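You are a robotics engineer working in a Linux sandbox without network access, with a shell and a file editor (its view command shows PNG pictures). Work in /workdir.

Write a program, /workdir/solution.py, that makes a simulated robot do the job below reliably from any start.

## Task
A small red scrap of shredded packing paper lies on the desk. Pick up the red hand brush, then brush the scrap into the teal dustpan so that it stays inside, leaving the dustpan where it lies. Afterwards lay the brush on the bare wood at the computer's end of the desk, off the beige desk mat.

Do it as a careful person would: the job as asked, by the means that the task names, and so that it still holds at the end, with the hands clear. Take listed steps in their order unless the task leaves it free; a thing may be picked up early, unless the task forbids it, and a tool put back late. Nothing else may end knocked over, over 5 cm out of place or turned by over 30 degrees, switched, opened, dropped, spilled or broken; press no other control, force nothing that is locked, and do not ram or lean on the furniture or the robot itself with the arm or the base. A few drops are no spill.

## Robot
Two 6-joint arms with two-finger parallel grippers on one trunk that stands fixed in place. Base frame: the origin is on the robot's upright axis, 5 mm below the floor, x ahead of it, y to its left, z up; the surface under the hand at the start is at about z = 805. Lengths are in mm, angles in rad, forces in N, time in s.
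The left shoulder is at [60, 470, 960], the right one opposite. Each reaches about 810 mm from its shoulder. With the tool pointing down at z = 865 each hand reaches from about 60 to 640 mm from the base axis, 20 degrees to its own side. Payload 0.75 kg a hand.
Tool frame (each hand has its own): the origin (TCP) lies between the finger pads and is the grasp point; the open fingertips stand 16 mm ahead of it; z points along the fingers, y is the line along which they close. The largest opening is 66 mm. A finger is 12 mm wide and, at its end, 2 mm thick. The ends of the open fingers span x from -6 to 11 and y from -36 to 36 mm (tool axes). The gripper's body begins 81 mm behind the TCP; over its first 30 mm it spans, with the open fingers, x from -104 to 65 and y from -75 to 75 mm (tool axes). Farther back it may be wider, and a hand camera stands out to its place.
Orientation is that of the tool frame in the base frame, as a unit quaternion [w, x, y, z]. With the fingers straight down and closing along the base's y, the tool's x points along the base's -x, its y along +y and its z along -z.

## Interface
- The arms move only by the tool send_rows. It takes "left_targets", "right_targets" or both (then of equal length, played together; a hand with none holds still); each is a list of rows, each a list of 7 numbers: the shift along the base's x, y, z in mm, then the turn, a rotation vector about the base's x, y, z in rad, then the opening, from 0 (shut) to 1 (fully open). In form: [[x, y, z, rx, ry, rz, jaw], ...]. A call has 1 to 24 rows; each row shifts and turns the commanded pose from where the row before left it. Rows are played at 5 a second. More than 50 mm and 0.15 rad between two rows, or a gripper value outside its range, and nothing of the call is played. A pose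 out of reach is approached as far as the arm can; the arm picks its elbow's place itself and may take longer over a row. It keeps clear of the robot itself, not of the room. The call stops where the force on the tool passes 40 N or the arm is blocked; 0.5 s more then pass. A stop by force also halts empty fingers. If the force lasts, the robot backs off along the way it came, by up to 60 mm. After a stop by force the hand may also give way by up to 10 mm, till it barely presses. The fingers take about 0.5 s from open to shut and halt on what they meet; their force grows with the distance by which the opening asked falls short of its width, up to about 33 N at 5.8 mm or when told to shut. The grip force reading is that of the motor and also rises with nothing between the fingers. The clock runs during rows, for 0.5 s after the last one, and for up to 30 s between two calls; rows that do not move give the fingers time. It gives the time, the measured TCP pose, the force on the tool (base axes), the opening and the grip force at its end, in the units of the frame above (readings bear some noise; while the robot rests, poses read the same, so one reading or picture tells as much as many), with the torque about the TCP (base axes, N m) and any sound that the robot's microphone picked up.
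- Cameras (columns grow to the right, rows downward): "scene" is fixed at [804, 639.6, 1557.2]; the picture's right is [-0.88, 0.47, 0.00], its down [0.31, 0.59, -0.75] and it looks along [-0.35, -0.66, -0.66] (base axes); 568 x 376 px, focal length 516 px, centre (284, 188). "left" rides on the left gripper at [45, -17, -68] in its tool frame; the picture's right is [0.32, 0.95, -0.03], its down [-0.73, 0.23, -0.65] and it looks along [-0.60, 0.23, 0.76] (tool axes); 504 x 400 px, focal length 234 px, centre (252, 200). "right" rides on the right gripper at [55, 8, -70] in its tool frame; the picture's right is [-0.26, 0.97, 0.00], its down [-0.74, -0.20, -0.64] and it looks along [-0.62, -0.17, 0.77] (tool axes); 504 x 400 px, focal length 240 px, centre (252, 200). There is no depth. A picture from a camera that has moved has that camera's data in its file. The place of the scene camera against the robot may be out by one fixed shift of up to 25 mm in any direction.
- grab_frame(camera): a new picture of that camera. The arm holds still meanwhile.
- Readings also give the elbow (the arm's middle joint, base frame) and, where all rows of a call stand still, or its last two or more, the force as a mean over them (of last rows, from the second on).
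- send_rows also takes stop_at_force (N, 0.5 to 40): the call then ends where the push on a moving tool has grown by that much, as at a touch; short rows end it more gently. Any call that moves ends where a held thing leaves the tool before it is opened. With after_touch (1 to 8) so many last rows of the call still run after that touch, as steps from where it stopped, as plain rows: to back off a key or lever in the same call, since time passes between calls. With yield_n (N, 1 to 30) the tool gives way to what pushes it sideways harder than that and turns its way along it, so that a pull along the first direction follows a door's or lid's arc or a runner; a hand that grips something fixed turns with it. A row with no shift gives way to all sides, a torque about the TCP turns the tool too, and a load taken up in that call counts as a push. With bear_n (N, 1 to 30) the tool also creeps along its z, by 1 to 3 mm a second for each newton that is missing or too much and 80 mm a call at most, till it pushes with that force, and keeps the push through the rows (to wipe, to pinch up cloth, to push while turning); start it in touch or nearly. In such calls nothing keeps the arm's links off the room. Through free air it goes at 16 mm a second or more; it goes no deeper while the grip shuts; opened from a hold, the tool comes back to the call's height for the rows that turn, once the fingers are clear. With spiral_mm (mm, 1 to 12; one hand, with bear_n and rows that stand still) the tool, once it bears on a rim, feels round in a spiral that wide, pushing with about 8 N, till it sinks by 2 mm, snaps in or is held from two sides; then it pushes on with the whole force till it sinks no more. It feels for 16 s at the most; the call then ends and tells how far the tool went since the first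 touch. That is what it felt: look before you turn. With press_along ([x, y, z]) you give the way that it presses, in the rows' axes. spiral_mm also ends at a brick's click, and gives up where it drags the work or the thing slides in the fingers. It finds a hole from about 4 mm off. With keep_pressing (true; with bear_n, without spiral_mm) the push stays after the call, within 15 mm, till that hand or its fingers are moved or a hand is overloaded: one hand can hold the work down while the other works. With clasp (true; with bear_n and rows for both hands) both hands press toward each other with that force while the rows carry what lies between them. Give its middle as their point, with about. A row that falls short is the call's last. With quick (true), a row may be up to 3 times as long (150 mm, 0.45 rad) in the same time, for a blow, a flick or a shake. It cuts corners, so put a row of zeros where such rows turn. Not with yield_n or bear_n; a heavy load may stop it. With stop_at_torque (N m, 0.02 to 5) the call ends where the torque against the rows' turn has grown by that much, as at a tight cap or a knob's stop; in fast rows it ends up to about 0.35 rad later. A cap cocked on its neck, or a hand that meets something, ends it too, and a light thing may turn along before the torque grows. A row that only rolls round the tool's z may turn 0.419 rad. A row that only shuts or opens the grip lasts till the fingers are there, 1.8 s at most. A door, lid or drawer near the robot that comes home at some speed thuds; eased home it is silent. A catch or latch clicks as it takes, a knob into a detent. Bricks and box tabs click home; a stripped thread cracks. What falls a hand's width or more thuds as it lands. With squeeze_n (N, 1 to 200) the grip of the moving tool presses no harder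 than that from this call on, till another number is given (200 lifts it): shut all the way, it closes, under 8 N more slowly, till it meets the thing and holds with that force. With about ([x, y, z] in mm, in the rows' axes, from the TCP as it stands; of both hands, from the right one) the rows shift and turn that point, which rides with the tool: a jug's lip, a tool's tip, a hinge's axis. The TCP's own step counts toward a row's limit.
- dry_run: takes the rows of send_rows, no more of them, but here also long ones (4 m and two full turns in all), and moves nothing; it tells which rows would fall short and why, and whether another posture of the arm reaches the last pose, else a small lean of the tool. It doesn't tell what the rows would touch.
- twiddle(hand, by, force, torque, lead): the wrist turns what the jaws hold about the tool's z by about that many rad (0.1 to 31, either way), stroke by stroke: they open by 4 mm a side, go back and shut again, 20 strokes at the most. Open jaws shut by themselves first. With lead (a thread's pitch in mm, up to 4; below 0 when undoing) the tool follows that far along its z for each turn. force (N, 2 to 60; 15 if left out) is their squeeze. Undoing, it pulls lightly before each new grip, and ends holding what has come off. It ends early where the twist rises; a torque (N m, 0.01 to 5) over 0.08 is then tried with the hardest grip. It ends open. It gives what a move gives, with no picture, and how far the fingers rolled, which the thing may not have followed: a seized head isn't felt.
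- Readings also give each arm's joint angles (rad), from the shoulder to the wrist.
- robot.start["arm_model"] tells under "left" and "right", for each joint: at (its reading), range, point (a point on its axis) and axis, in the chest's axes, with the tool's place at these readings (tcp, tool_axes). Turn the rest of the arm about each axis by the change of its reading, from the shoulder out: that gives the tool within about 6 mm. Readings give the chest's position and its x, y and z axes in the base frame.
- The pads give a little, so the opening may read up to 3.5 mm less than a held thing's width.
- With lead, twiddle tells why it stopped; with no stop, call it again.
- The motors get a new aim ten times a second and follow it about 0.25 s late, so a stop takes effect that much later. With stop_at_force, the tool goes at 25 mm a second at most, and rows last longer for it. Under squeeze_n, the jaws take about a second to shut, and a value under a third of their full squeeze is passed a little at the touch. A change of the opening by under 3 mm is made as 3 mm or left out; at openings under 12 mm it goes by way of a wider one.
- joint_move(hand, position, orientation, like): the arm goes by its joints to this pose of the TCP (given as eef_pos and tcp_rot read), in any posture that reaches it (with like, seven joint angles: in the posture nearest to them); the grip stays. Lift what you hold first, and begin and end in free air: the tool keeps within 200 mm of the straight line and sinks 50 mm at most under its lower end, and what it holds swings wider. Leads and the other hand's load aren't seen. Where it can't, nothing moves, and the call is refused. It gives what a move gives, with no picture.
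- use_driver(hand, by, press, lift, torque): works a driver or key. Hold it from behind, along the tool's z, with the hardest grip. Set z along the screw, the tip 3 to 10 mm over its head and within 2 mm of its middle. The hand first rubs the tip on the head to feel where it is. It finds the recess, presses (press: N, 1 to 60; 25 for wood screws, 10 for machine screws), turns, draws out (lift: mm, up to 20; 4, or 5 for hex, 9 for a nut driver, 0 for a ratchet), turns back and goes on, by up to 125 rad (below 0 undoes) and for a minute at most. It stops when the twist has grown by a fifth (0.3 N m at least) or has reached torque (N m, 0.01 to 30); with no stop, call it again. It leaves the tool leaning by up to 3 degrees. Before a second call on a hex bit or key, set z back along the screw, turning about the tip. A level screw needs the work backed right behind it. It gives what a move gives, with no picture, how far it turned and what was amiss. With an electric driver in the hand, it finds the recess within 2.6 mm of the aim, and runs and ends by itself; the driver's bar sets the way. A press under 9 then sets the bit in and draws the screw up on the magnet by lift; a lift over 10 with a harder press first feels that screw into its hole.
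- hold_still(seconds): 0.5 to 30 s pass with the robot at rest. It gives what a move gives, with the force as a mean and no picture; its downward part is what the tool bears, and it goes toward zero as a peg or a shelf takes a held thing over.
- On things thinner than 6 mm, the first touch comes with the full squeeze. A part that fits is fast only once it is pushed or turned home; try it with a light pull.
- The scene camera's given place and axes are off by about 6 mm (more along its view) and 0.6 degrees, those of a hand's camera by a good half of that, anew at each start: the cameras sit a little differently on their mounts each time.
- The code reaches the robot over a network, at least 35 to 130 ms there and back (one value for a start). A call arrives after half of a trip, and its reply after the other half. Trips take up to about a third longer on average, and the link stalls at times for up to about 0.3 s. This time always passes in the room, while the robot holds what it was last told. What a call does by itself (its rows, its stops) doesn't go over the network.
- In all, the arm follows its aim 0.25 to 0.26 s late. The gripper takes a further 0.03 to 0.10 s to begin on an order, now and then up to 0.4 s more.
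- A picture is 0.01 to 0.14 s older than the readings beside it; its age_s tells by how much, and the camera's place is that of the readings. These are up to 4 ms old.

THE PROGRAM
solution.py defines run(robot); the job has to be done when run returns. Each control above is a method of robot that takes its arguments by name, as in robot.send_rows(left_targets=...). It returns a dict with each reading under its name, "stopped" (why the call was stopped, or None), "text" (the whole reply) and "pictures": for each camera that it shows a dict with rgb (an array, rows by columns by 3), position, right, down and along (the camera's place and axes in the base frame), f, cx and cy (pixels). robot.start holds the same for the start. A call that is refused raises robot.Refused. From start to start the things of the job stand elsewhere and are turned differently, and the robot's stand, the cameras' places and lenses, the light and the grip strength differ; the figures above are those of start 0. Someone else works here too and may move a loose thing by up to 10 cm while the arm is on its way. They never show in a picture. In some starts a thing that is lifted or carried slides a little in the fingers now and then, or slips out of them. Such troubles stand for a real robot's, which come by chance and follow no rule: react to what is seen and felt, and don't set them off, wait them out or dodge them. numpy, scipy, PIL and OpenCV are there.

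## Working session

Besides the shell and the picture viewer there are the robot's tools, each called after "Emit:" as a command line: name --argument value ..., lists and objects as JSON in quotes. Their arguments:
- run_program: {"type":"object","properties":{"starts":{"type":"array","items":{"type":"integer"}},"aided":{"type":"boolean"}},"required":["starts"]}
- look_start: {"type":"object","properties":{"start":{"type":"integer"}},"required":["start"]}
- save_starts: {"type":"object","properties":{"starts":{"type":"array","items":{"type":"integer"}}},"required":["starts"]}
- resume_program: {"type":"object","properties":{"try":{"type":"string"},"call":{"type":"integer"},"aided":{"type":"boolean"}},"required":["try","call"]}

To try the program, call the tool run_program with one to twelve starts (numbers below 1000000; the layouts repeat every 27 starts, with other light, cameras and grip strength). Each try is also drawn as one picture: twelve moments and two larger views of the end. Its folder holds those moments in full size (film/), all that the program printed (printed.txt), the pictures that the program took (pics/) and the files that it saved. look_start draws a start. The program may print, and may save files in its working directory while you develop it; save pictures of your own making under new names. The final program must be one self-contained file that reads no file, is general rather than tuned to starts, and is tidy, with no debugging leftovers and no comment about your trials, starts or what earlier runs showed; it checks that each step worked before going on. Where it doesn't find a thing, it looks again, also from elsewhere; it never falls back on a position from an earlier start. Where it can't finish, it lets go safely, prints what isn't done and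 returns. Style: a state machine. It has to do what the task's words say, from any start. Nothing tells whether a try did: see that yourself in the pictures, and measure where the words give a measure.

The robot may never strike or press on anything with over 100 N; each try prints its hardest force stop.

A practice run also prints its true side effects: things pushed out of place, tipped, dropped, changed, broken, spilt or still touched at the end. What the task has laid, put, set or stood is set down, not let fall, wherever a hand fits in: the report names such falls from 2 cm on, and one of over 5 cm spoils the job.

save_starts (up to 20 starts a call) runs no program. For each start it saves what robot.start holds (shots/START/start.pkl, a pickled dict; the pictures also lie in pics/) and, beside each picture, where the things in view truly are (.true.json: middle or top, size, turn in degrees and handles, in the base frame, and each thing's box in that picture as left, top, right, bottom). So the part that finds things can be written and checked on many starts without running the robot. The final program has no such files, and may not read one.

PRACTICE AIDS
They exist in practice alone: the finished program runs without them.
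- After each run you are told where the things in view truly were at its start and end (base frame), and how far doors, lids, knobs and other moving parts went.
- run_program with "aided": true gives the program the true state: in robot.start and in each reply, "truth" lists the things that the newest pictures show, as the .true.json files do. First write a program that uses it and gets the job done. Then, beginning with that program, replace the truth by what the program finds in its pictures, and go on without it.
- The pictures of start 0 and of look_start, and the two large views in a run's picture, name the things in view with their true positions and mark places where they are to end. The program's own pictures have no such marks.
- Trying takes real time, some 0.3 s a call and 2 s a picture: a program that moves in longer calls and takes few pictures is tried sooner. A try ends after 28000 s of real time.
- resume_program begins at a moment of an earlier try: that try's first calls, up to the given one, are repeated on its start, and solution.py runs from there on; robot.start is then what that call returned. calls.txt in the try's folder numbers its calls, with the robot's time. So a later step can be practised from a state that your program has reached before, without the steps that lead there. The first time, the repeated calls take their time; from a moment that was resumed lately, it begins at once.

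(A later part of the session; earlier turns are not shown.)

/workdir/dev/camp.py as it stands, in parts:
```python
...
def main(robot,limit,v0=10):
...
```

Emit:
run_program --starts '[81,85,92]'

```text
start 81: the program ran to its end; ended at 103 s after 72 calls; force stops 0; side effects: none; picture: runs/050_start81/film.png
truly, at the start (base frame, mm): hand brush middle [453.0, 196.0, 847.0], turned -85.0 degrees; paper shred middle [324.0, 40.0, 807.0], turned 122.0 degrees; dustpan top [582.0, -103.0, 810.0], turned -177.0 degrees; standing desk right end top [563.0, -57.0, 805.0], turned -85.0 degrees; desk down button middle [303.0, -152.0, 742.0], slid to -0.0 (shut 0.0, open 2.0); desk sitting height button middle [306.0, -181.0, 742.0], slid to -0.0 (shut 0.0, open 2.0); desk standing height button middle [308.0, -210.0, 742.0], slid to -0.0 (shut 0.0, open 2.0); dustpan middle [620.0, -101.0, 837.0], turned -177.0 degrees; computer glass door middle [590.0, -445.0, 930.0], turned to 0.0 degrees (shut 0.0, open 100.0); mouse middle [594.0, 328.0, 828.0], turned -97.0 degrees; mouse scroll wheel middle [623.0, 318.0, 835.0], turned to 0.0 degrees (shut 0.0, open 360.0)
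truly, at the end (base frame, mm): hand brush middle [565.0, 89.0, 845.0], turned 3.0 degrees; paper shred middle [563.0, -128.0, 811.0], turned 93.0 degrees; dustpan top [582.0, -103.0, 811.0], turned -177.0 degrees; standing desk right end top [563.0, -57.0, 806.0], turned -85.0 degrees; dustpan middle [620.0, -101.0, 838.0], turned -177.0 degrees; mouse middle [594.0, 328.0, 829.0], turned -97.0 degrees; mouse scroll wheel middle [623.0, 318.0, 836.0], turned to 0.0 degrees (shut 0.0, open 360.0); computer glass door middle [590.0, -445.0, 930.0], turned to 0.0 degrees (shut 0.0, open 100.0); mini radio tuning dial middle [847.0, 162.0, 1017.0], turned to 0.0 degrees (shut 0.0, open 270.0); mini radio power button middle [856.0, 152.0, 983.0], slid to -0.0 (shut 0.0, open 2.0); monitor power button middle [826.0, 265.0, 1017.0], slid to -0.0 (shut 0.0, open 2.0); desk keyboard second control key middle [572.0, 474.0, 835.0], slid to -0.0 (shut 0.0, open 4.0); spare keyboard middle [814.0, 314.0, 895.0], turned -85.0 degrees
truly, parts that move: desk down button slides from 0 (shut) to 2 (open) mm: -0 at the start, -0 to -0 on the way, -0 at the end; desk sitting height button slides from 0 (shut) to 2 (open) mm: -0 at the start, -0 to -0 on the way, -0 at the end; desk standing height button slides from 0 (shut) to 2 (open) mm: -0 at the start, -0 to -0 on the way, -0 at the end; computer glass door turns from 0 (shut) to 100 (open) degrees: 0 at the start, 0 to 0 on the way, 0 at the end; mouse scroll wheel turns from 0 (shut) to 360 (open) degrees: 0 at the start, 0 to 0 on the way, 0 at the end; desk keyboard backslash key slides from 0 (shut) to 4 (open) mm: -0 at the start, -0 to -0 on the way, -0 at the end; monitor power button slides from 0 (shut) to 2 (open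) mm: -0 at the start, -0 to -0 on the way, -0 at the end; desk keyboard backspace key slides from 0 (shut) to 4 (open) mm: -0 at the start, -0 to -0 on the way, -0 at the end

start 85: the program ran to its end; ended at 96 s after 66 calls; force stops 0; side effects: none; picture: runs/050_start85/film.png
truly, at the start (base frame, mm): hand brush middle [455.0, 198.0, 840.0], turned -88.0 degrees; paper shred middle [384.0, -47.0, 800.0], turned 165.0 degrees; dustpan top [560.0, -106.0, 803.0], turned -166.0 degrees; standing desk right end top [552.0, -60.0, 798.0], turned -88.0 degrees; desk up button middle [287.0, -113.0, 735.0], slid to -0.0 (shut 0.0, open 2.0); dustpan middle [597.0, -96.0, 830.0], turned -166.0 degrees; desk sitting height button middle [289.0, -171.0, 735.0], slid to -0.0 (shut 0.0, open 2.0); desk down button middle [288.0, -142.0, 735.0], slid to -0.0 (shut 0.0, open 2.0); desk standing height button middle [290.0, -200.0, 735.0], slid to -0.0 (shut 0.0, open 2.0); mouse middle [602.0, 324.0, 821.0], turned -100.0 degrees; mouse scroll wheel middle [630.0, 312.0, 828.0], turned to 0.0 degrees (shut 0.0, open 360.0); computer glass door middle [560.0, -449.0, 923.0], turned to 0.0 degrees (shut 0.0, open 100.0)
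truly, at the end (base frame, mm): hand brush middle [555.0, 88.0, 838.0], turned 3.0 degrees; paper shred middle [554.0, -133.0, 804.0], turned -166.0 degrees; dustpan top [560.0, -106.0, 804.0], turned -166.0 degrees; standing desk right end top [552.0, -60.0, 799.0], turned -88.0 degrees; dustpan middle [597.0, -96.0, 831.0], turned -166.0 degrees; mouse middle [602.0, 324.0, 822.0], turned -100.0 degrees; computer glass door middle [560.0, -449.0, 923.0], turned to 0.0 degrees (shut 0.0, open 100.0); mouse scroll wheel middle [630.0, 312.0, 829.0], turned to -0.0 degrees (shut 0.0, open 360.0); mini radio tuning dial middle [846.0, 145.0, 1010.0], turned to 0.0 degrees (shut 0.0, open 270.0); mini radio power button middle [855.0, 135.0, 976.0], slid to -0.0 (shut 0.0, open 2.0); monitor power button middle [831.0, 249.0, 1010.0], slid to -0.0 (shut 0.0, open 2.0); desk keyboard second control key middle [588.0, 470.0, 828.0], slid to -0.0 (shut 0.0, open 4.0)
truly, parts that move: desk up button slides from 0 (shut) to 2 (open) mm: -0 at the start, -0 to -0 on the way, -0 at the end; desk sitting height button slides from 0 (shut) to 2 (open) mm: -0 at the start, -0 to -0 on the way, -0 at the end; desk down button slides from 0 (shut) to 2 (open) mm: -0 at the start, -0 to -0 on the way, -0 at the end; desk standing height button slides from 0 (shut) to 2 (open) mm: -0 at the start, -0 to -0 on the way, -0 at the end; mouse scroll wheel turns from 0 (shut) to 360 (open) degrees: 0 at the start, 0 to 0 on the way, -0 at the end; computer glass door turns from 0 (shut) to 100 (open) degrees: 0 at the start, 0 to 0 on the way, 0 at the end; desk keyboard second shift key slides from 0 (shut) to 4 (open) mm: -0 at the start, -0 to -0 on the way, -0 at the end; desk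 keyboard enter key slides from 0 (shut) to 4 (open) mm: -0 at the start, -0 to -0 on the way, -0 at the end

start 92: the program ran to its end; ended at 138 s after 81 calls; force stops 0; side effects: none; picture: runs/050_start92/film.png
truly, at the start (base frame, mm): hand brush middle [450.0, 162.0, 840.0], turned -95.0 degrees; paper shred middle [380.0, -189.0, 800.0], turned 37.0 degrees; dustpan top [532.0, -151.0, 804.0], turned 95.0 degrees; standing desk right end top [517.0, -106.0, 798.0], turned -95.0 degrees; dustpan middle [535.0, -189.0, 830.0], turned 95.0 degrees; computer glass door middle [478.0, -493.0, 924.0], turned to 0.0 degrees (shut 0.0, open 100.0)
truly, at the end (base frame, mm): hand brush middle [335.0, -85.0, 838.0], turned -92.0 degrees; paper shred middle [550.0, -128.0, 804.0], turned 5.0 degrees; dustpan top [532.0, -151.0, 804.0], turned 95.0 degrees; standing desk right end top [517.0, -106.0, 799.0], turned -95.0 degrees; dustpan middle [535.0, -189.0, 831.0], turned 95.0 degrees; computer glass door middle [478.0, -493.0, 924.0], turned to 0.0 degrees (shut 0.0, open 100.0); mouse middle [612.0, 269.0, 822.0], turned -107.0 degrees; mouse scroll wheel middle [638.0, 254.0, 829.0], turned to 0.0 degrees (shut 0.0, open 360.0)
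truly, parts that move: computer glass door turns from 0 (shut) to 100 (open) degrees: 0 at the start, 0 to 0 on the way, 0 at the end; mouse scroll wheel turns from 0 (shut) to 360 (open) degrees: -0 at the start, -0 to -0 on the way, 0 at the end; monitor power button slides from 0 (shut) to 2 (open) mm: -0 at the start, -0 to -0 on the way, -0 at the end; desk keyboard second alt key slides from 0 (shut) to 4 (open) mm: -0 at the start, -0 to -0 on the way, -0 at the end; mini radio tuning dial turns from 0 (shut) to 270 (open) degrees: 0 at the start, 0 to 0 on the way, 0 at the end; desk keyboard comma key slides from 0 (shut) to 4 (open) mm: -0 at the start, -0 to -0 on the way, -0 at the end; desk keyboard second control key slides from 0 (shut) to 4 (open) mm: -0 at the start, -0 to -0 on the way, -0 at the end; desk keyboard menu key slides from 0 (shut) to 4 (open) mm: -0 at the start, -0 to -0 on the way, -0 at the end
```

```bash
cd /workdir; cp solution.py dev/good_050.py; cat > solution.py <<'E'
import sys;sys.path.insert(0,'/workdir/dev')
from camp import main
def run(robot): main(robot,2400)
E
df -h /workdir | tail -1
```

```text
/dev/vda        252G  3.7G   78G   5% /
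```

Emit:
run_program --starts '[235,262,289,105,132,83,110,96,107]' --aided true

```text
start 235: the program ran to its end; ended at 279 s after 149 calls; force stops 0; side effects: hand brush is still touched; picture: runs/051_start235/film.png
truly, at the start (base frame, mm): hand brush middle [418.0, 144.0, 839.0], turned -95.0 degrees; paper shred middle [282.0, -150.0, 799.0], turned -43.0 degrees; dustpan top [494.0, -204.0, 802.0], turned -2.0 degrees; standing desk right end top [485.0, -124.0, 797.0], turned -95.0 degrees; dustpan middle [456.0, -203.0, 829.0], turned -2.0 degrees; mouse middle [580.0, 251.0, 820.0], turned -107.0 degrees; computer glass door middle [447.0, -511.0, 922.0], turned to 0.0 degrees (shut 0.0, open 100.0)
truly, at the end (base frame, mm): hand brush middle [604.0, -145.0, 842.0], turned -72.0 degrees; paper shred middle [575.0, -274.0, 803.0], turned -85.0 degrees; dustpan top [495.0, -204.0, 802.0], turned -2.0 degrees; standing desk right end top [485.0, -124.0, 797.0], turned -95.0 degrees; dustpan middle [457.0, -203.0, 829.0], turned -2.0 degrees; keycap box middle [812.0, -137.0, 851.0], turned 82.0 degrees; mini radio tuning dial middle [801.0, 46.0, 1008.0], turned to 0.0 degrees (shut 0.0, open 270.0); mouse middle [580.0, 251.0, 820.0], turned -107.0 degrees; computer glass door middle [447.0, -511.0, 922.0], turned to 0.0 degrees (shut 0.0, open 100.0); mini radio middle [843.0, 66.0, 993.0], turned -95.0 degrees; monitor power button middle [798.0, 150.0, 1009.0], slid to -0.0 (shut 0.0, open 2.0); spare keyboard middle [795.0, 201.0, 887.0], turned -95.0 degrees; computer middle [674.0, -552.0, 907.0], turned -95.0 degrees; elephant plush middle [744.0, -524.0, 1233.0]
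truly, parts that move: computer glass door turns from 0 (shut) to 100 (open) degrees: 0 at the start, 0 to 0 on the way, 0 at the end; desk keyboard second control key slides from 0 (shut) to 4 (open) mm: -0 at the start, -0 to -0 on the way, -0 at the end; desk keyboard menu key slides from 0 (shut) to 4 (open) mm: -0 at the start, -0 to -0 on the way, -0 at the end; desk keyboard second shift key slides from 0 (shut) to 4 (open) mm: -0 at the start, -0 to -0 on the way, -0 at the end; desk keyboard enter key slides from 0 (shut) to 4 (open) mm: -0 at the start, -0 to -0 on the way, -0 at the end; monitor power button slides from 0 (shut) to 2 (open) mm: -0 at the start, -0 to -0 on the way, -0 at the end; desk keyboard function key slides from 0 (shut) to 4 (open) mm: -0 at the start, -0 to -0 on the way, -0 at the end; mini radio tuning dial turns from 0 (shut) to 270 (open) degrees: 0 at the start, 0 to 0 on the way, 0 at the end
309 MB 76

start 262: the program ran to its end; ended at 471 s after 175 calls; force stops 0; side effects: hand brush is still touched; picture: runs/051_start262/film.png
truly, at the start (base frame, mm): hand brush middle [418.0, 144.0, 839.0], turned -95.0 degrees; paper shred middle [282.0, -150.0, 799.0], turned -43.0 degrees; dustpan top [494.0, -204.0, 802.0], turned -2.0 degrees; standing desk right end top [485.0, -123.0, 797.0], turned -95.0 degrees; dustpan middle [456.0, -203.0, 829.0], turned -2.0 degrees; computer glass door middle [447.0, -511.0, 922.0], turned to 0.0 degrees (shut 0.0, open 100.0); mouse middle [580.0, 251.0, 820.0], turned -107.0 degrees
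truly, at the end (base frame, mm): hand brush middle [474.0, -35.0, 866.0], turned -4.0 degrees; paper shred middle [383.0, -29.0, 799.0], turned -37.0 degrees; dustpan top [494.0, -204.0, 802.0], turned -2.0 degrees; standing desk right end top [485.0, -123.0, 797.0], turned -95.0 degrees; dustpan middle [456.0, -203.0, 829.0], turned -2.0 degrees; computer glass door middle [447.0, -511.0, 922.0], turned to 0.0 degrees (shut 0.0, open 100.0); mouse middle [580.0, 251.0, 820.0], turned -107.0 degrees; mouse scroll wheel middle [606.0, 236.0, 827.0], turned to -0.0 degrees (shut 0.0, open 360.0)
truly, parts that move: computer glass door turns from 0 (shut) to 100 (open) degrees: 0 at the start, 0 to 0 on the way, 0 at the end; desk keyboard second control key slides from 0 (shut) to 4 (open) mm: -0 at the start, -0 to -0 on the way, -0 at the end; desk keyboard menu key slides from 0 (shut) to 4 (open) mm: -0 at the start, -0 to -0 on the way, -0 at the end; desk keyboard second shift key slides from 0 (shut) to 4 (open) mm: -0 at the start, -0 to -0 on the way, -0 at the end; desk keyboard enter key slides from 0 (shut) to 4 (open) mm: -0 at the start, -0 to -0 on the way, -0 at the end; desk keyboard backslash key slides from 0 (shut) to 4 (open) mm: -0 at the start, -0 to -0 on the way, -0 at the end; mini radio tuning dial turns from 0 (shut) to 270 (open) degrees: 0 at the start, 0 to 0 on the way, 0 at the end; desk keyboard backspace key slides from 0 (shut) to 4 (open) mm: -0 at the start, -0 to -0 on the way, -0 at the end
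316 MB 152

start 289: the program ran to its end; ended at 544 s after 295 calls; force stops 0; side effects: hand brush is still touched; picture: runs/051_start289/film.png
truly, at the start (base frame, mm): hand brush middle [418.0, 144.0, 839.0], turned -95.0 degrees; paper shred middle [282.0, -150.0, 799.0], turned -43.0 degrees; dustpan top [494.0, -204.0, 802.0], turned -2.0 degrees; standing desk right end top [485.0, -123.0, 797.0], turned -95.0 degrees; mouse middle [580.0, 251.0, 820.0], turned -107.0 degrees; dustpan middle [456.0, -203.0, 829.0], turned -2.0 degrees; computer glass door middle [447.0, -511.0, 922.0], turned to 0.0 degrees (shut 0.0, open 100.0); desk keyboard second control key middle [583.0, 398.0, 827.0], slid to -0.0 (shut 0.0, open 4.0)
truly, at the end (base frame, mm): hand brush middle [548.0, -205.0, 870.0], turned -36.0 degrees; paper shred middle [660.0, -237.0, 802.0], turned 152.0 degrees; dustpan top [495.0, -220.0, 805.0], turned -3.0 degrees; standing desk right end top [485.0, -123.0, 800.0], turned -95.0 degrees; dustpan middle [457.0, -218.0, 832.0], turned -3.0 degrees; keycap box middle [819.0, -137.0, 854.0], turned 83.0 degrees; mini radio tuning dial middle [801.0, 46.0, 1011.0], turned to 0.0 degrees (shut 0.0, open 270.0); computer glass door middle [447.0, -511.0, 922.0], turned to 0.0 degrees (shut 0.0, open 100.0); toadstool figure middle [838.0, 67.0, 1100.0], turned -75.0 degrees; mini radio middle [843.0, 66.0, 996.0], turned -95.0 degrees; mouse scroll wheel middle [605.0, 236.0, 830.0], turned to -0.0 degrees (shut 0.0, open 360.0); mouse middle [578.0, 251.0, 823.0], turned -108.0 degrees; computer middle [674.0, -551.0, 907.0], turned -95.0 degrees
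truly, parts that move: computer glass door turns from 0 (shut) to 100 (open) degrees: 0 at the start, 0 to 0 on the way, 0 at the end; desk keyboard second control key slides from 0 (shut) to 4 (open) mm: -0 at the start, -0 to -0 on the way, -0 at the end; desk keyboard menu key slides from 0 (shut) to 4 (open) mm: -0 at the start, -0 to -0 on the way, -0 at the end; desk keyboard second shift key slides from 0 (shut) to 4 (open) mm: -0 at the start, -0 to -0 on the way, -0 at the end; desk keyboard function key slides from 0 (shut) to 4 (open) mm: -0 at the start, -0 to -0 on the way, -0 at the end; desk keyboard second alt key slides from 0 (shut) to 4 (open) mm: -0 at the start, -0 to -0 on the way, -0 at the end; desk keyboard period key slides from 0 (shut) to 4 (open) mm: -0 at the start, -0 to -0 on the way, -0 at the end; desk keyboard comma key slides from 0 (shut) to 4 (open) mm: -0 at the start, -0 to -0 on the way, -0 at the end
309 MB 99

start 105: the program ran to its end; ended at 508 s after 271 calls; force stops 0; side effects: hand brush is still touched; picture: runs/051_start105/film.png
truly, at the start (base frame, mm): hand brush middle [450.0, 258.0, 838.0], turned -88.0 degrees; paper shred middle [407.0, 94.0, 797.0], turned -122.0 degrees; dustpan top [575.0, -52.0, 801.0], turned -2.0 degrees; standing desk right end top [550.0, 2.0, 796.0], turned -88.0 degrees; dustpan middle [537.0, -51.0, 827.0], turned -2.0 degrees; mouse middle [597.0, 385.0, 819.0], turned -100.0 degrees; computer glass door middle [561.0, -388.0, 921.0], turned to 0.0 degrees (shut 0.0, open 100.0)
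truly, at the end (base frame, mm): hand brush middle [709.0, 2.0, 894.0], turned -60.0 degrees; dustpan top [582.0, -59.0, 802.0], turned 1.0 degrees; standing desk right end top [550.0, 2.0, 797.0], turned -88.0 degrees; mini radio power button middle [851.0, 199.0, 974.0], slid to -0.0 (shut 0.0, open 2.0); mini radio tuning dial middle [843.0, 209.0, 1008.0], turned to 0.0 degrees (shut 0.0, open 270.0); dustpan middle [545.0, -60.0, 829.0], turned 1.0 degrees; keycap box middle [882.0, 20.0, 851.0], turned -74.0 degrees; mini radio middle [882.0, 235.0, 993.0], turned -88.0 degrees; toadstool figure middle [877.0, 235.0, 1096.0], turned -68.0 degrees; spare keyboard middle [816.0, 362.0, 887.0], turned -88.0 degrees; mouse middle [597.0, 385.0, 820.0], turned -100.0 degrees; computer glass door middle [561.0, -388.0, 921.0], turned to 0.0 degrees (shut 0.0, open 100.0)
truly, parts that move: computer glass door turns from 0 (shut) to 100 (open) degrees: 0 at the start, 0 to 0 on the way, 0 at the end; mini radio tuning dial turns from 0 (shut) to 270 (open) degrees: 0 at the start, 0 to 0 on the way, 0 at the end; desk keyboard backslash key slides from 0 (shut) to 4 (open) mm: -0 at the start, -0 to -0 on the way, -0 at the end; mini radio power button slides from 0 (shut) to 2 (open) mm: -0 at the start, -0 to -0 on the way, -0 at the end; desk keyboard backspace key slides from 0 (shut) to 4 (open) mm: -0 at the start, -0 to -0 on the way, -0 at the end; desk keyboard second control key slides from 0 (shut) to 4 (open) mm: -0 at the start, -0 to -0 on the way, -0 at the end; desk keyboard menu key slides from 0 (shut) to 4 (open) mm: -0 at the start, -0 to -0 on the way, -0 at the end; desk keyboard second shift key slides from 0 (shut) to 4 (open) mm: -0 at the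 start, -0 to -0 on the way, -0 at the end
308 MB 96

start 132: the program ran to its end; ended at 502 s after 270 calls; force stops 0; side effects: dustpan was pushed out of place; desk cap box was pushed out of place; hand brush is still touched; picture: runs/051_start132/film.png
truly, at the start (base frame, mm): hand brush middle [450.0, 258.0, 838.0], turned -88.0 degrees; paper shred middle [407.0, 94.0, 797.0], turned -122.0 degrees; dustpan top [575.0, -52.0, 801.0], turned -2.0 degrees; standing desk right end top [550.0, 2.0, 796.0], turned -88.0 degrees; desk down button middle [287.0, -83.0, 733.0], slid to -0.0 (shut 0.0, open 2.0); desk up button middle [285.0, -54.0, 733.0], slid to -0.0 (shut 0.0, open 2.0); desk sitting height button middle [288.0, -112.0, 733.0], slid to -0.0 (shut 0.0, open 2.0); desk standing height button middle [289.0, -141.0, 733.0], slid to -0.0 (shut 0.0, open 2.0); dustpan middle [537.0, -51.0, 827.0], turned -2.0 degrees; computer glass door middle [561.0, -388.0, 921.0], turned to 0.0 degrees (shut 0.0, open 100.0)
truly, at the end (base frame, mm): hand brush middle [577.0, 269.0, 842.0], turned -59.0 degrees; dustpan top [879.0, -103.0, 801.0], turned 25.0 degrees; standing desk right end top [550.0, 2.0, 796.0], turned -88.0 degrees; mouse middle [597.0, 385.0, 819.0], turned -100.0 degrees; desk keyboard second control key middle [581.0, 531.0, 825.0], slid to -0.0 (shut 0.0, open 4.0); desk keyboard second shift key middle [599.0, 547.0, 825.0], slid to -0.0 (shut 0.0, open 4.0); desk keyboard menu key middle [579.0, 555.0, 825.0], slid to -0.0 (shut 0.0, open 4.0); desk keyboard enter key middle [618.0, 544.0, 825.0], slid to -0.0 (shut 0.0, open 4.0); desk keyboard backslash key middle [638.0, 538.0, 825.0],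 slid to -0.0 (shut 0.0, open 4.0); desk keyboard function key middle [578.0, 579.0, 825.0], slid to -0.0 (shut 0.0, open 4.0); desk keyboard backspace key middle [656.0, 544.0, 826.0], slid to -0.0 (shut 0.0, open 4.0); desk keyboard close-bracket key middle [636.0, 562.0, 825.0], slid to -0.0 (shut 0.0, open 4.0); desk keyboard quote key middle [616.0, 574.0, 825.0], slid to -0.0 (shut 0.0, open 4.0); desk keyboard open-bracket key middle [635.0, 581.0, 825.0], slid to -0.0 (shut 0.0, open 4.0); desk keyboard minus key middle [653.0, 591.0, 826.0], slid to -0.0 (shut 0.0, open 4.0); spare keyboard middle [816.0, 362.0, 885.0], turned -88.0 degrees
truly, parts that move: desk down button slides from 0 (shut) to 2 (open) mm: -0 at the start, -0 to -0 on the way, -0 at the end; desk up button slides from 0 (shut) to 2 (open) mm: -0 at the start, -0 to -0 on the way, -0 at the end; desk sitting height button slides from 0 (shut) to 2 (open) mm: -0 at the start, -0 to -0 on the way, -0 at the end; desk standing height button slides from 0 (shut) to 2 (open) mm: -0 at the start, -0 to -0 on the way, -0 at the end; computer glass door turns from 0 (shut) to 100 (open) degrees: 0 at the start, 0 to 0 on the way, 0 at the end; desk keyboard second control key slides from 0 (shut) to 4 (open) mm: -0 at the start, -0 to -0 on the way, -0 at the end; desk keyboard menu key slides from 0 (shut) to 4 (open) mm: -0 at the start, -0 to -0 on the way, -0 at the end; desk keyboard second shift key slides from 0 (shut) to 4 (open) mm: -0 at the start, -0 to -0 on the way, -0 at the end
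308 MB 102

start 83: the program ran to its end; ended at 414 s after 195 calls; force stops 0; side effects: hand brush is still touched; picture: runs/051_start83/film.png
truly, at the start (base frame, mm): hand brush middle [471.0, 200.0, 837.0], turned -90.0 degrees; dustpan top [574.0, -95.0, 800.0], turned -1.0 degrees; standing desk right end top [559.0, -61.0, 795.0], turned -90.0 degrees; dustpan middle [536.0, -94.0, 827.0], turned -1.0 degrees; computer glass door middle [552.0, -450.0, 920.0], turned to 0.0 degrees (shut 0.0, open 100.0); wrist rest middle [509.0, 594.0, 807.0], turned -88.0 degrees; desk keyboard control key middle [607.0, 728.0, 824.0], slid to -0.0 (shut 0.0, open 4.0); desk keyboard system key middle [608.0, 704.0, 824.0], slid to -0.0 (shut 0.0, open 4.0); desk keyboard alt key middle [609.0, 680.0, 824.0], slid to -0.0 (shut 0.0, open 4.0); desk mat middle [569.0, 599.0, 796.0], turned -90.0 degrees; desk keyboard shift key middle [626.0, 719.0, 824.0], slid to -0.0 (shut 0.0, open 4.0); desk keyboard z key middle [627.0, 688.0, 824.0], slid to -0.0 (shut 0.0, open 4.0); desk keyboard space key middle [610.0, 609.0, 824.0], slid to -0.0 (shut 0.0, open 4.0); desk keyboard x key middle [628.0, 669.0, 824.0], slid to -0.0 (shut 0.0, open 4.0); desk keyboard c key middle [628.0, 650.0, 824.0], slid to -0.0 (shut 0.0, open 4.0); desk keyboard v key middle [629.0, 631.0, 824.0], slid to -0.0 (shut 0.0, open 4.0)
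truly, at the end (base frame, mm): hand brush middle [633.0, -167.0, 868.0], turned -46.0 degrees; paper shred middle [710.0, -203.0, 796.0], turned 89.0 degrees; dustpan top [576.0, -95.0, 800.0], turned -1.0 degrees; standing desk right end top [559.0, -61.0, 795.0], turned -90.0 degrees; dustpan middle [538.0, -95.0, 827.0], turned -1.0 degrees; computer glass door middle [552.0, -450.0, 920.0], turned to 0.0 degrees (shut 0.0, open 100.0); keycap box middle [903.0, -47.0, 849.0], turned -91.0 degrees; mini radio tuning dial middle [860.0, 133.0, 1006.0], turned to 0.0 degrees (shut 0.0, open 270.0); mouse middle [623.0, 320.0, 818.0], turned -102.0 degrees; mini radio middle [901.0, 156.0, 991.0], turned -90.0 degrees
truly, parts that move: computer glass door turns from 0 (shut) to 100 (open) degrees: 0 at the start, 0 to 0 on the way, 0 at the end; desk keyboard control key slides from 0 (shut) to 4 (open) mm: -0 at the start, -0 to -0 on the way, -0 at the end; desk keyboard system key slides from 0 (shut) to 4 (open) mm: -0 at the start, -0 to -0 on the way, -0 at the end; desk keyboard alt key slides from 0 (shut) to 4 (open) mm: -0 at the start, -0 to -0 on the way, -0 at the end; desk keyboard shift key slides from 0 (shut) to 4 (open) mm: -0 at the start, -0 to -0 on the way, -0 at the end; desk keyboard z key slides from 0 (shut) to 4 (open) mm: -0 at the start, -0 to -0 on the way, -0 at the end; desk keyboard space key slides from 0 (shut) to 4 (open) mm: -0 at the start, -0 to -0 on the way, -0 at the end; desk keyboard x key slides from 0 (shut) to 4 (open) mm: -0 at the start, -0 to -0 on the way, -0 at the end
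329 MB 134

start 110: the program ran to its end; ended at 468 s after 253 calls; force stops 0; side effects: none; picture: runs/051_start110/film.png
truly, at the start (base frame, mm): hand brush middle [471.0, 200.0, 837.0], turned -90.0 degrees; paper shred middle [333.0, -1.0, 796.0], turned 36.0 degrees; dustpan top [574.0, -95.0, 800.0], turned -1.0 degrees; standing desk right end top [559.0, -61.0, 795.0], turned -90.0 degrees; desk down button middle [291.0, -133.0, 732.0], slid to -0.0 (shut 0.0, open 2.0); desk sitting height button middle [291.0, -162.0, 732.0], slid to -0.0 (shut 0.0, open 2.0); desk standing height button middle [291.0, -191.0, 732.0], slid to -0.0 (shut 0.0, open 2.0); dustpan middle [536.0, -94.0, 827.0], turned -1.0 degrees; mouse middle [623.0, 320.0, 818.0], turned -102.0 degrees; computer glass door middle [552.0, -450.0, 920.0], turned to 0.0 degrees (shut 0.0, open 100.0)
truly, at the end (base frame, mm): hand brush middle [574.0, 211.0, 817.0], turned -63.0 degrees; dustpan top [572.0, -95.0, 801.0], turned -1.0 degrees; standing desk right end top [559.0, -61.0, 796.0], turned -90.0 degrees; desk down button middle [291.0, -133.0, 733.0], slid to -0.0 (shut 0.0, open 2.0); desk up button middle [292.0, -104.0, 733.0], slid to -0.0 (shut 0.0, open 2.0); desk sitting height button middle [291.0, -162.0, 733.0], slid to -0.0 (shut 0.0, open 2.0); desk standing height button middle [291.0, -191.0, 733.0], slid to -0.0 (shut 0.0, open 2.0); dustpan middle [534.0, -94.0, 828.0], turned -1.0 degrees; computer glass door middle [552.0, -450.0, 920.0], turned to 0.0 degrees (shut 0.0, open 100.0); mouse middle [623.0, 320.0, 819.0], turned -102.0 degrees
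truly, parts that move: desk down button slides from 0 (shut) to 2 (open) mm: -0 at the start, -0 to -0 on the way, -0 at the end; desk sitting height button slides from 0 (shut) to 2 (open) mm: -0 at the start, -0 to -0 on the way, -0 at the end; desk standing height button slides from 0 (shut) to 2 (open) mm: -0 at the start, -0 to -0 on the way, -0 at the end; computer glass door turns from 0 (shut) to 100 (open) degrees: 0 at the start, 0 to 0 on the way, 0 at the end; monitor power button slides from 0 (shut) to 2 (open) mm: -0 at the start, -0 to -0 on the way, -0 at the end; mini radio tuning dial turns from 0 (shut) to 270 (open) degrees: 0 at the start, 0 to 0 on the way, 0 at the end; desk keyboard second control key slides from 0 (shut) to 4 (open) mm: -0 at the start, -0 to -0 on the way, -0 at the end; desk keyboard menu key slides from 0 (shut) to 4 (open) mm: -0 at the start, -0 to -0 on the way, -0 at the end
323 MB 121

start 96: the program ran to its end; ended at 492 s after 288 calls; force stops 0; side effects: hand brush is still touched; picture: runs/051_start96/film.png
truly, at the start (base frame, mm): hand brush middle [417.0, 192.0, 839.0], turned -83.0 degrees; paper shred middle [354.0, -172.0, 799.0], turned -19.0 degrees; dustpan top [522.0, -122.0, 803.0], turned -173.0 degrees; standing desk right end top [536.0, -57.0, 798.0], turned -83.0 degrees; desk sitting height button middle [283.0, -189.0, 735.0], slid to -0.0 (shut 0.0, open 2.0); desk down button middle [280.0, -161.0, 735.0], slid to -0.0 (shut 0.0, open 2.0); desk standing height button middle [286.0, -218.0, 735.0], slid to -0.0 (shut 0.0, open 2.0); dustpan middle [560.0, -117.0, 829.0], turned -173.0 degrees; desk up button middle [276.0, -132.0, 735.0], slid to -0.0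 (shut 0.0, open 2.0); mouse middle [554.0, 329.0, 821.0], turned -95.0 degrees; computer glass door middle [577.0, -444.0, 923.0], turned to 0.0 degrees (shut 0.0, open 100.0)
truly, at the end (base frame, mm): hand brush middle [421.0, -10.0, 885.0], turned -88.0 degrees; paper shred middle [420.0, -191.0, 801.0], turned 4.0 degrees; dustpan top [554.0, -118.0, 805.0], turned -167.0 degrees; standing desk right end top [536.0, -57.0, 800.0], turned -83.0 degrees; dustpan middle [591.0, -110.0, 831.0], turned -167.0 degrees; mouse middle [554.0, 329.0, 823.0], turned -95.0 degrees; computer glass door middle [577.0, -444.0, 923.0], turned to 0.0 degrees (shut 0.0, open 100.0); mini radio tuning dial middle [812.0, 172.0, 1010.0], turned to 0.0 degrees (shut 0.0, open 270.0); monitor power button middle [788.0, 274.0, 1011.0], slid to -0.0 (shut 0.0, open 2.0); spare keyboard middle [774.0, 323.0, 889.0], turned -83.0 degrees; desk keyboard second shift key middle [544.0, 491.0, 829.0], slid to -0.0 (shut 0.0, open 4.0); desk keyboard enter key middle [563.0, 489.0, 829.0], slid to -0.0 (shut 0.0, open 4.0); desk keyboard backslash key middle [583.0, 485.0, 829.0], slid to -0.0 (shut 0.0, open 4.0)
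truly, parts that move: desk sitting height button slides from 0 (shut) to 2 (open) mm: -0 at the start, -0 to -0 on the way, -0 at the end; desk down button slides from 0 (shut) to 2 (open) mm: -0 at the start, -0 to -0 on the way, -0 at the end; desk standing height button slides from 0 (shut) to 2 (open) mm: -0 at the start, -0 to -0 on the way, -0 at the end; desk up button slides from 0 (shut) to 2 (open) mm: -0 at the start, -0 to -0 on the way, -0 at the end; computer glass door turns from 0 (shut) to 100 (open) degrees: 0 at the start, 0 to 0 on the way, 0 at the end; monitor power button slides from 0 (shut) to 2 (open) mm: -0 at the start, -0 to -0 on the way, -0 at the end; desk keyboard backslash key slides from 0 (shut) to 4 (open) mm: -0 at the start, -0 to -0 on the way, -0 at the end; desk keyboard backspace key slides from 0 (shut) to 4 (open) mm: -0 at the start, -0 to -0 on the way, -0 at the end
303 MB 51

start 107: the program ran to its end; ended at 344 s after 210 calls; force stops 1, the hardest at 40 N; side effects: hand brush was dropped, not set down; hand brush was let fall 76 cm into its place; picture: runs/051_start107/film.png
truly, at the start (base frame, mm): hand brush middle [411.0, 207.0, 847.0], turned -90.0 degrees; paper shred middle [318.0, -135.0, 806.0], turned -120.0 degrees; dustpan top [480.0, -123.0, 810.0], turned 178.0 degrees; standing desk right end top [501.0, -53.0, 805.0], turned -90.0 degrees; dustpan middle [518.0, -125.0, 837.0], turned 178.0 degrees; desk sitting height button middle [234.0, -156.0, 742.0], slid to -0.0 (shut 0.0, open 2.0); desk down button middle [234.0, -127.0, 742.0], slid to -0.0 (shut 0.0, open 2.0); desk standing height button middle [234.0, -185.0, 742.0], slid to -0.0 (shut 0.0, open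 2.0); mouse middle [563.0, 328.0, 828.0], turned -102.0 degrees; computer glass door middle [497.0, -442.0, 930.0], turned to 0.0 degrees (shut 0.0, open 100.0)
truly, at the end (base frame, mm): hand brush middle [82.0, -273.0, 41.0], turned -164.0 degrees; paper shred middle [303.0, -184.0, 807.0], turned 79.0 degrees; dustpan top [482.0, -124.0, 811.0], turned 178.0 degrees; standing desk right end top [501.0, -53.0, 806.0], turned -90.0 degrees; dustpan middle [520.0, -125.0, 838.0], turned 178.0 degrees; computer glass door middle [497.0, -442.0, 930.0], turned to 0.0 degrees (shut 0.0, open 100.0)
truly, parts that move: desk sitting height button slides from 0 (shut) to 2 (open) mm: -0 at the start, -0 to -0 on the way, -0 at the end; desk down button slides from 0 (shut) to 2 (open) mm: -0 at the start, -0 to -0 on the way, -0 at the end; desk standing height button slides from 0 (shut) to 2 (open) mm: -0 at the start, -0 to -0 on the way, -0 at the end; computer glass door turns from 0 (shut) to 100 (open) degrees: 0 at the start, 0 to 0 on the way, 0 at the end; desk keyboard menu key slides from 0 (shut) to 4 (open) mm: -0 at the start, -0 to -0 on the way, -0 at the end; mini radio tuning dial turns from 0 (shut) to 270 (open) degrees: 0 at the start, 0 to 0 on the way, 0 at the end; desk keyboard function key slides from 0 (shut) to 4 (open) mm: -0 at the start, -0 to -0 on the way, -0 at the end; mini radio power button slides from 0 (shut) to 2 (open) mm: -0 at the start, -0 to -0 on the way, -0 at the end
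303 MB 36
```

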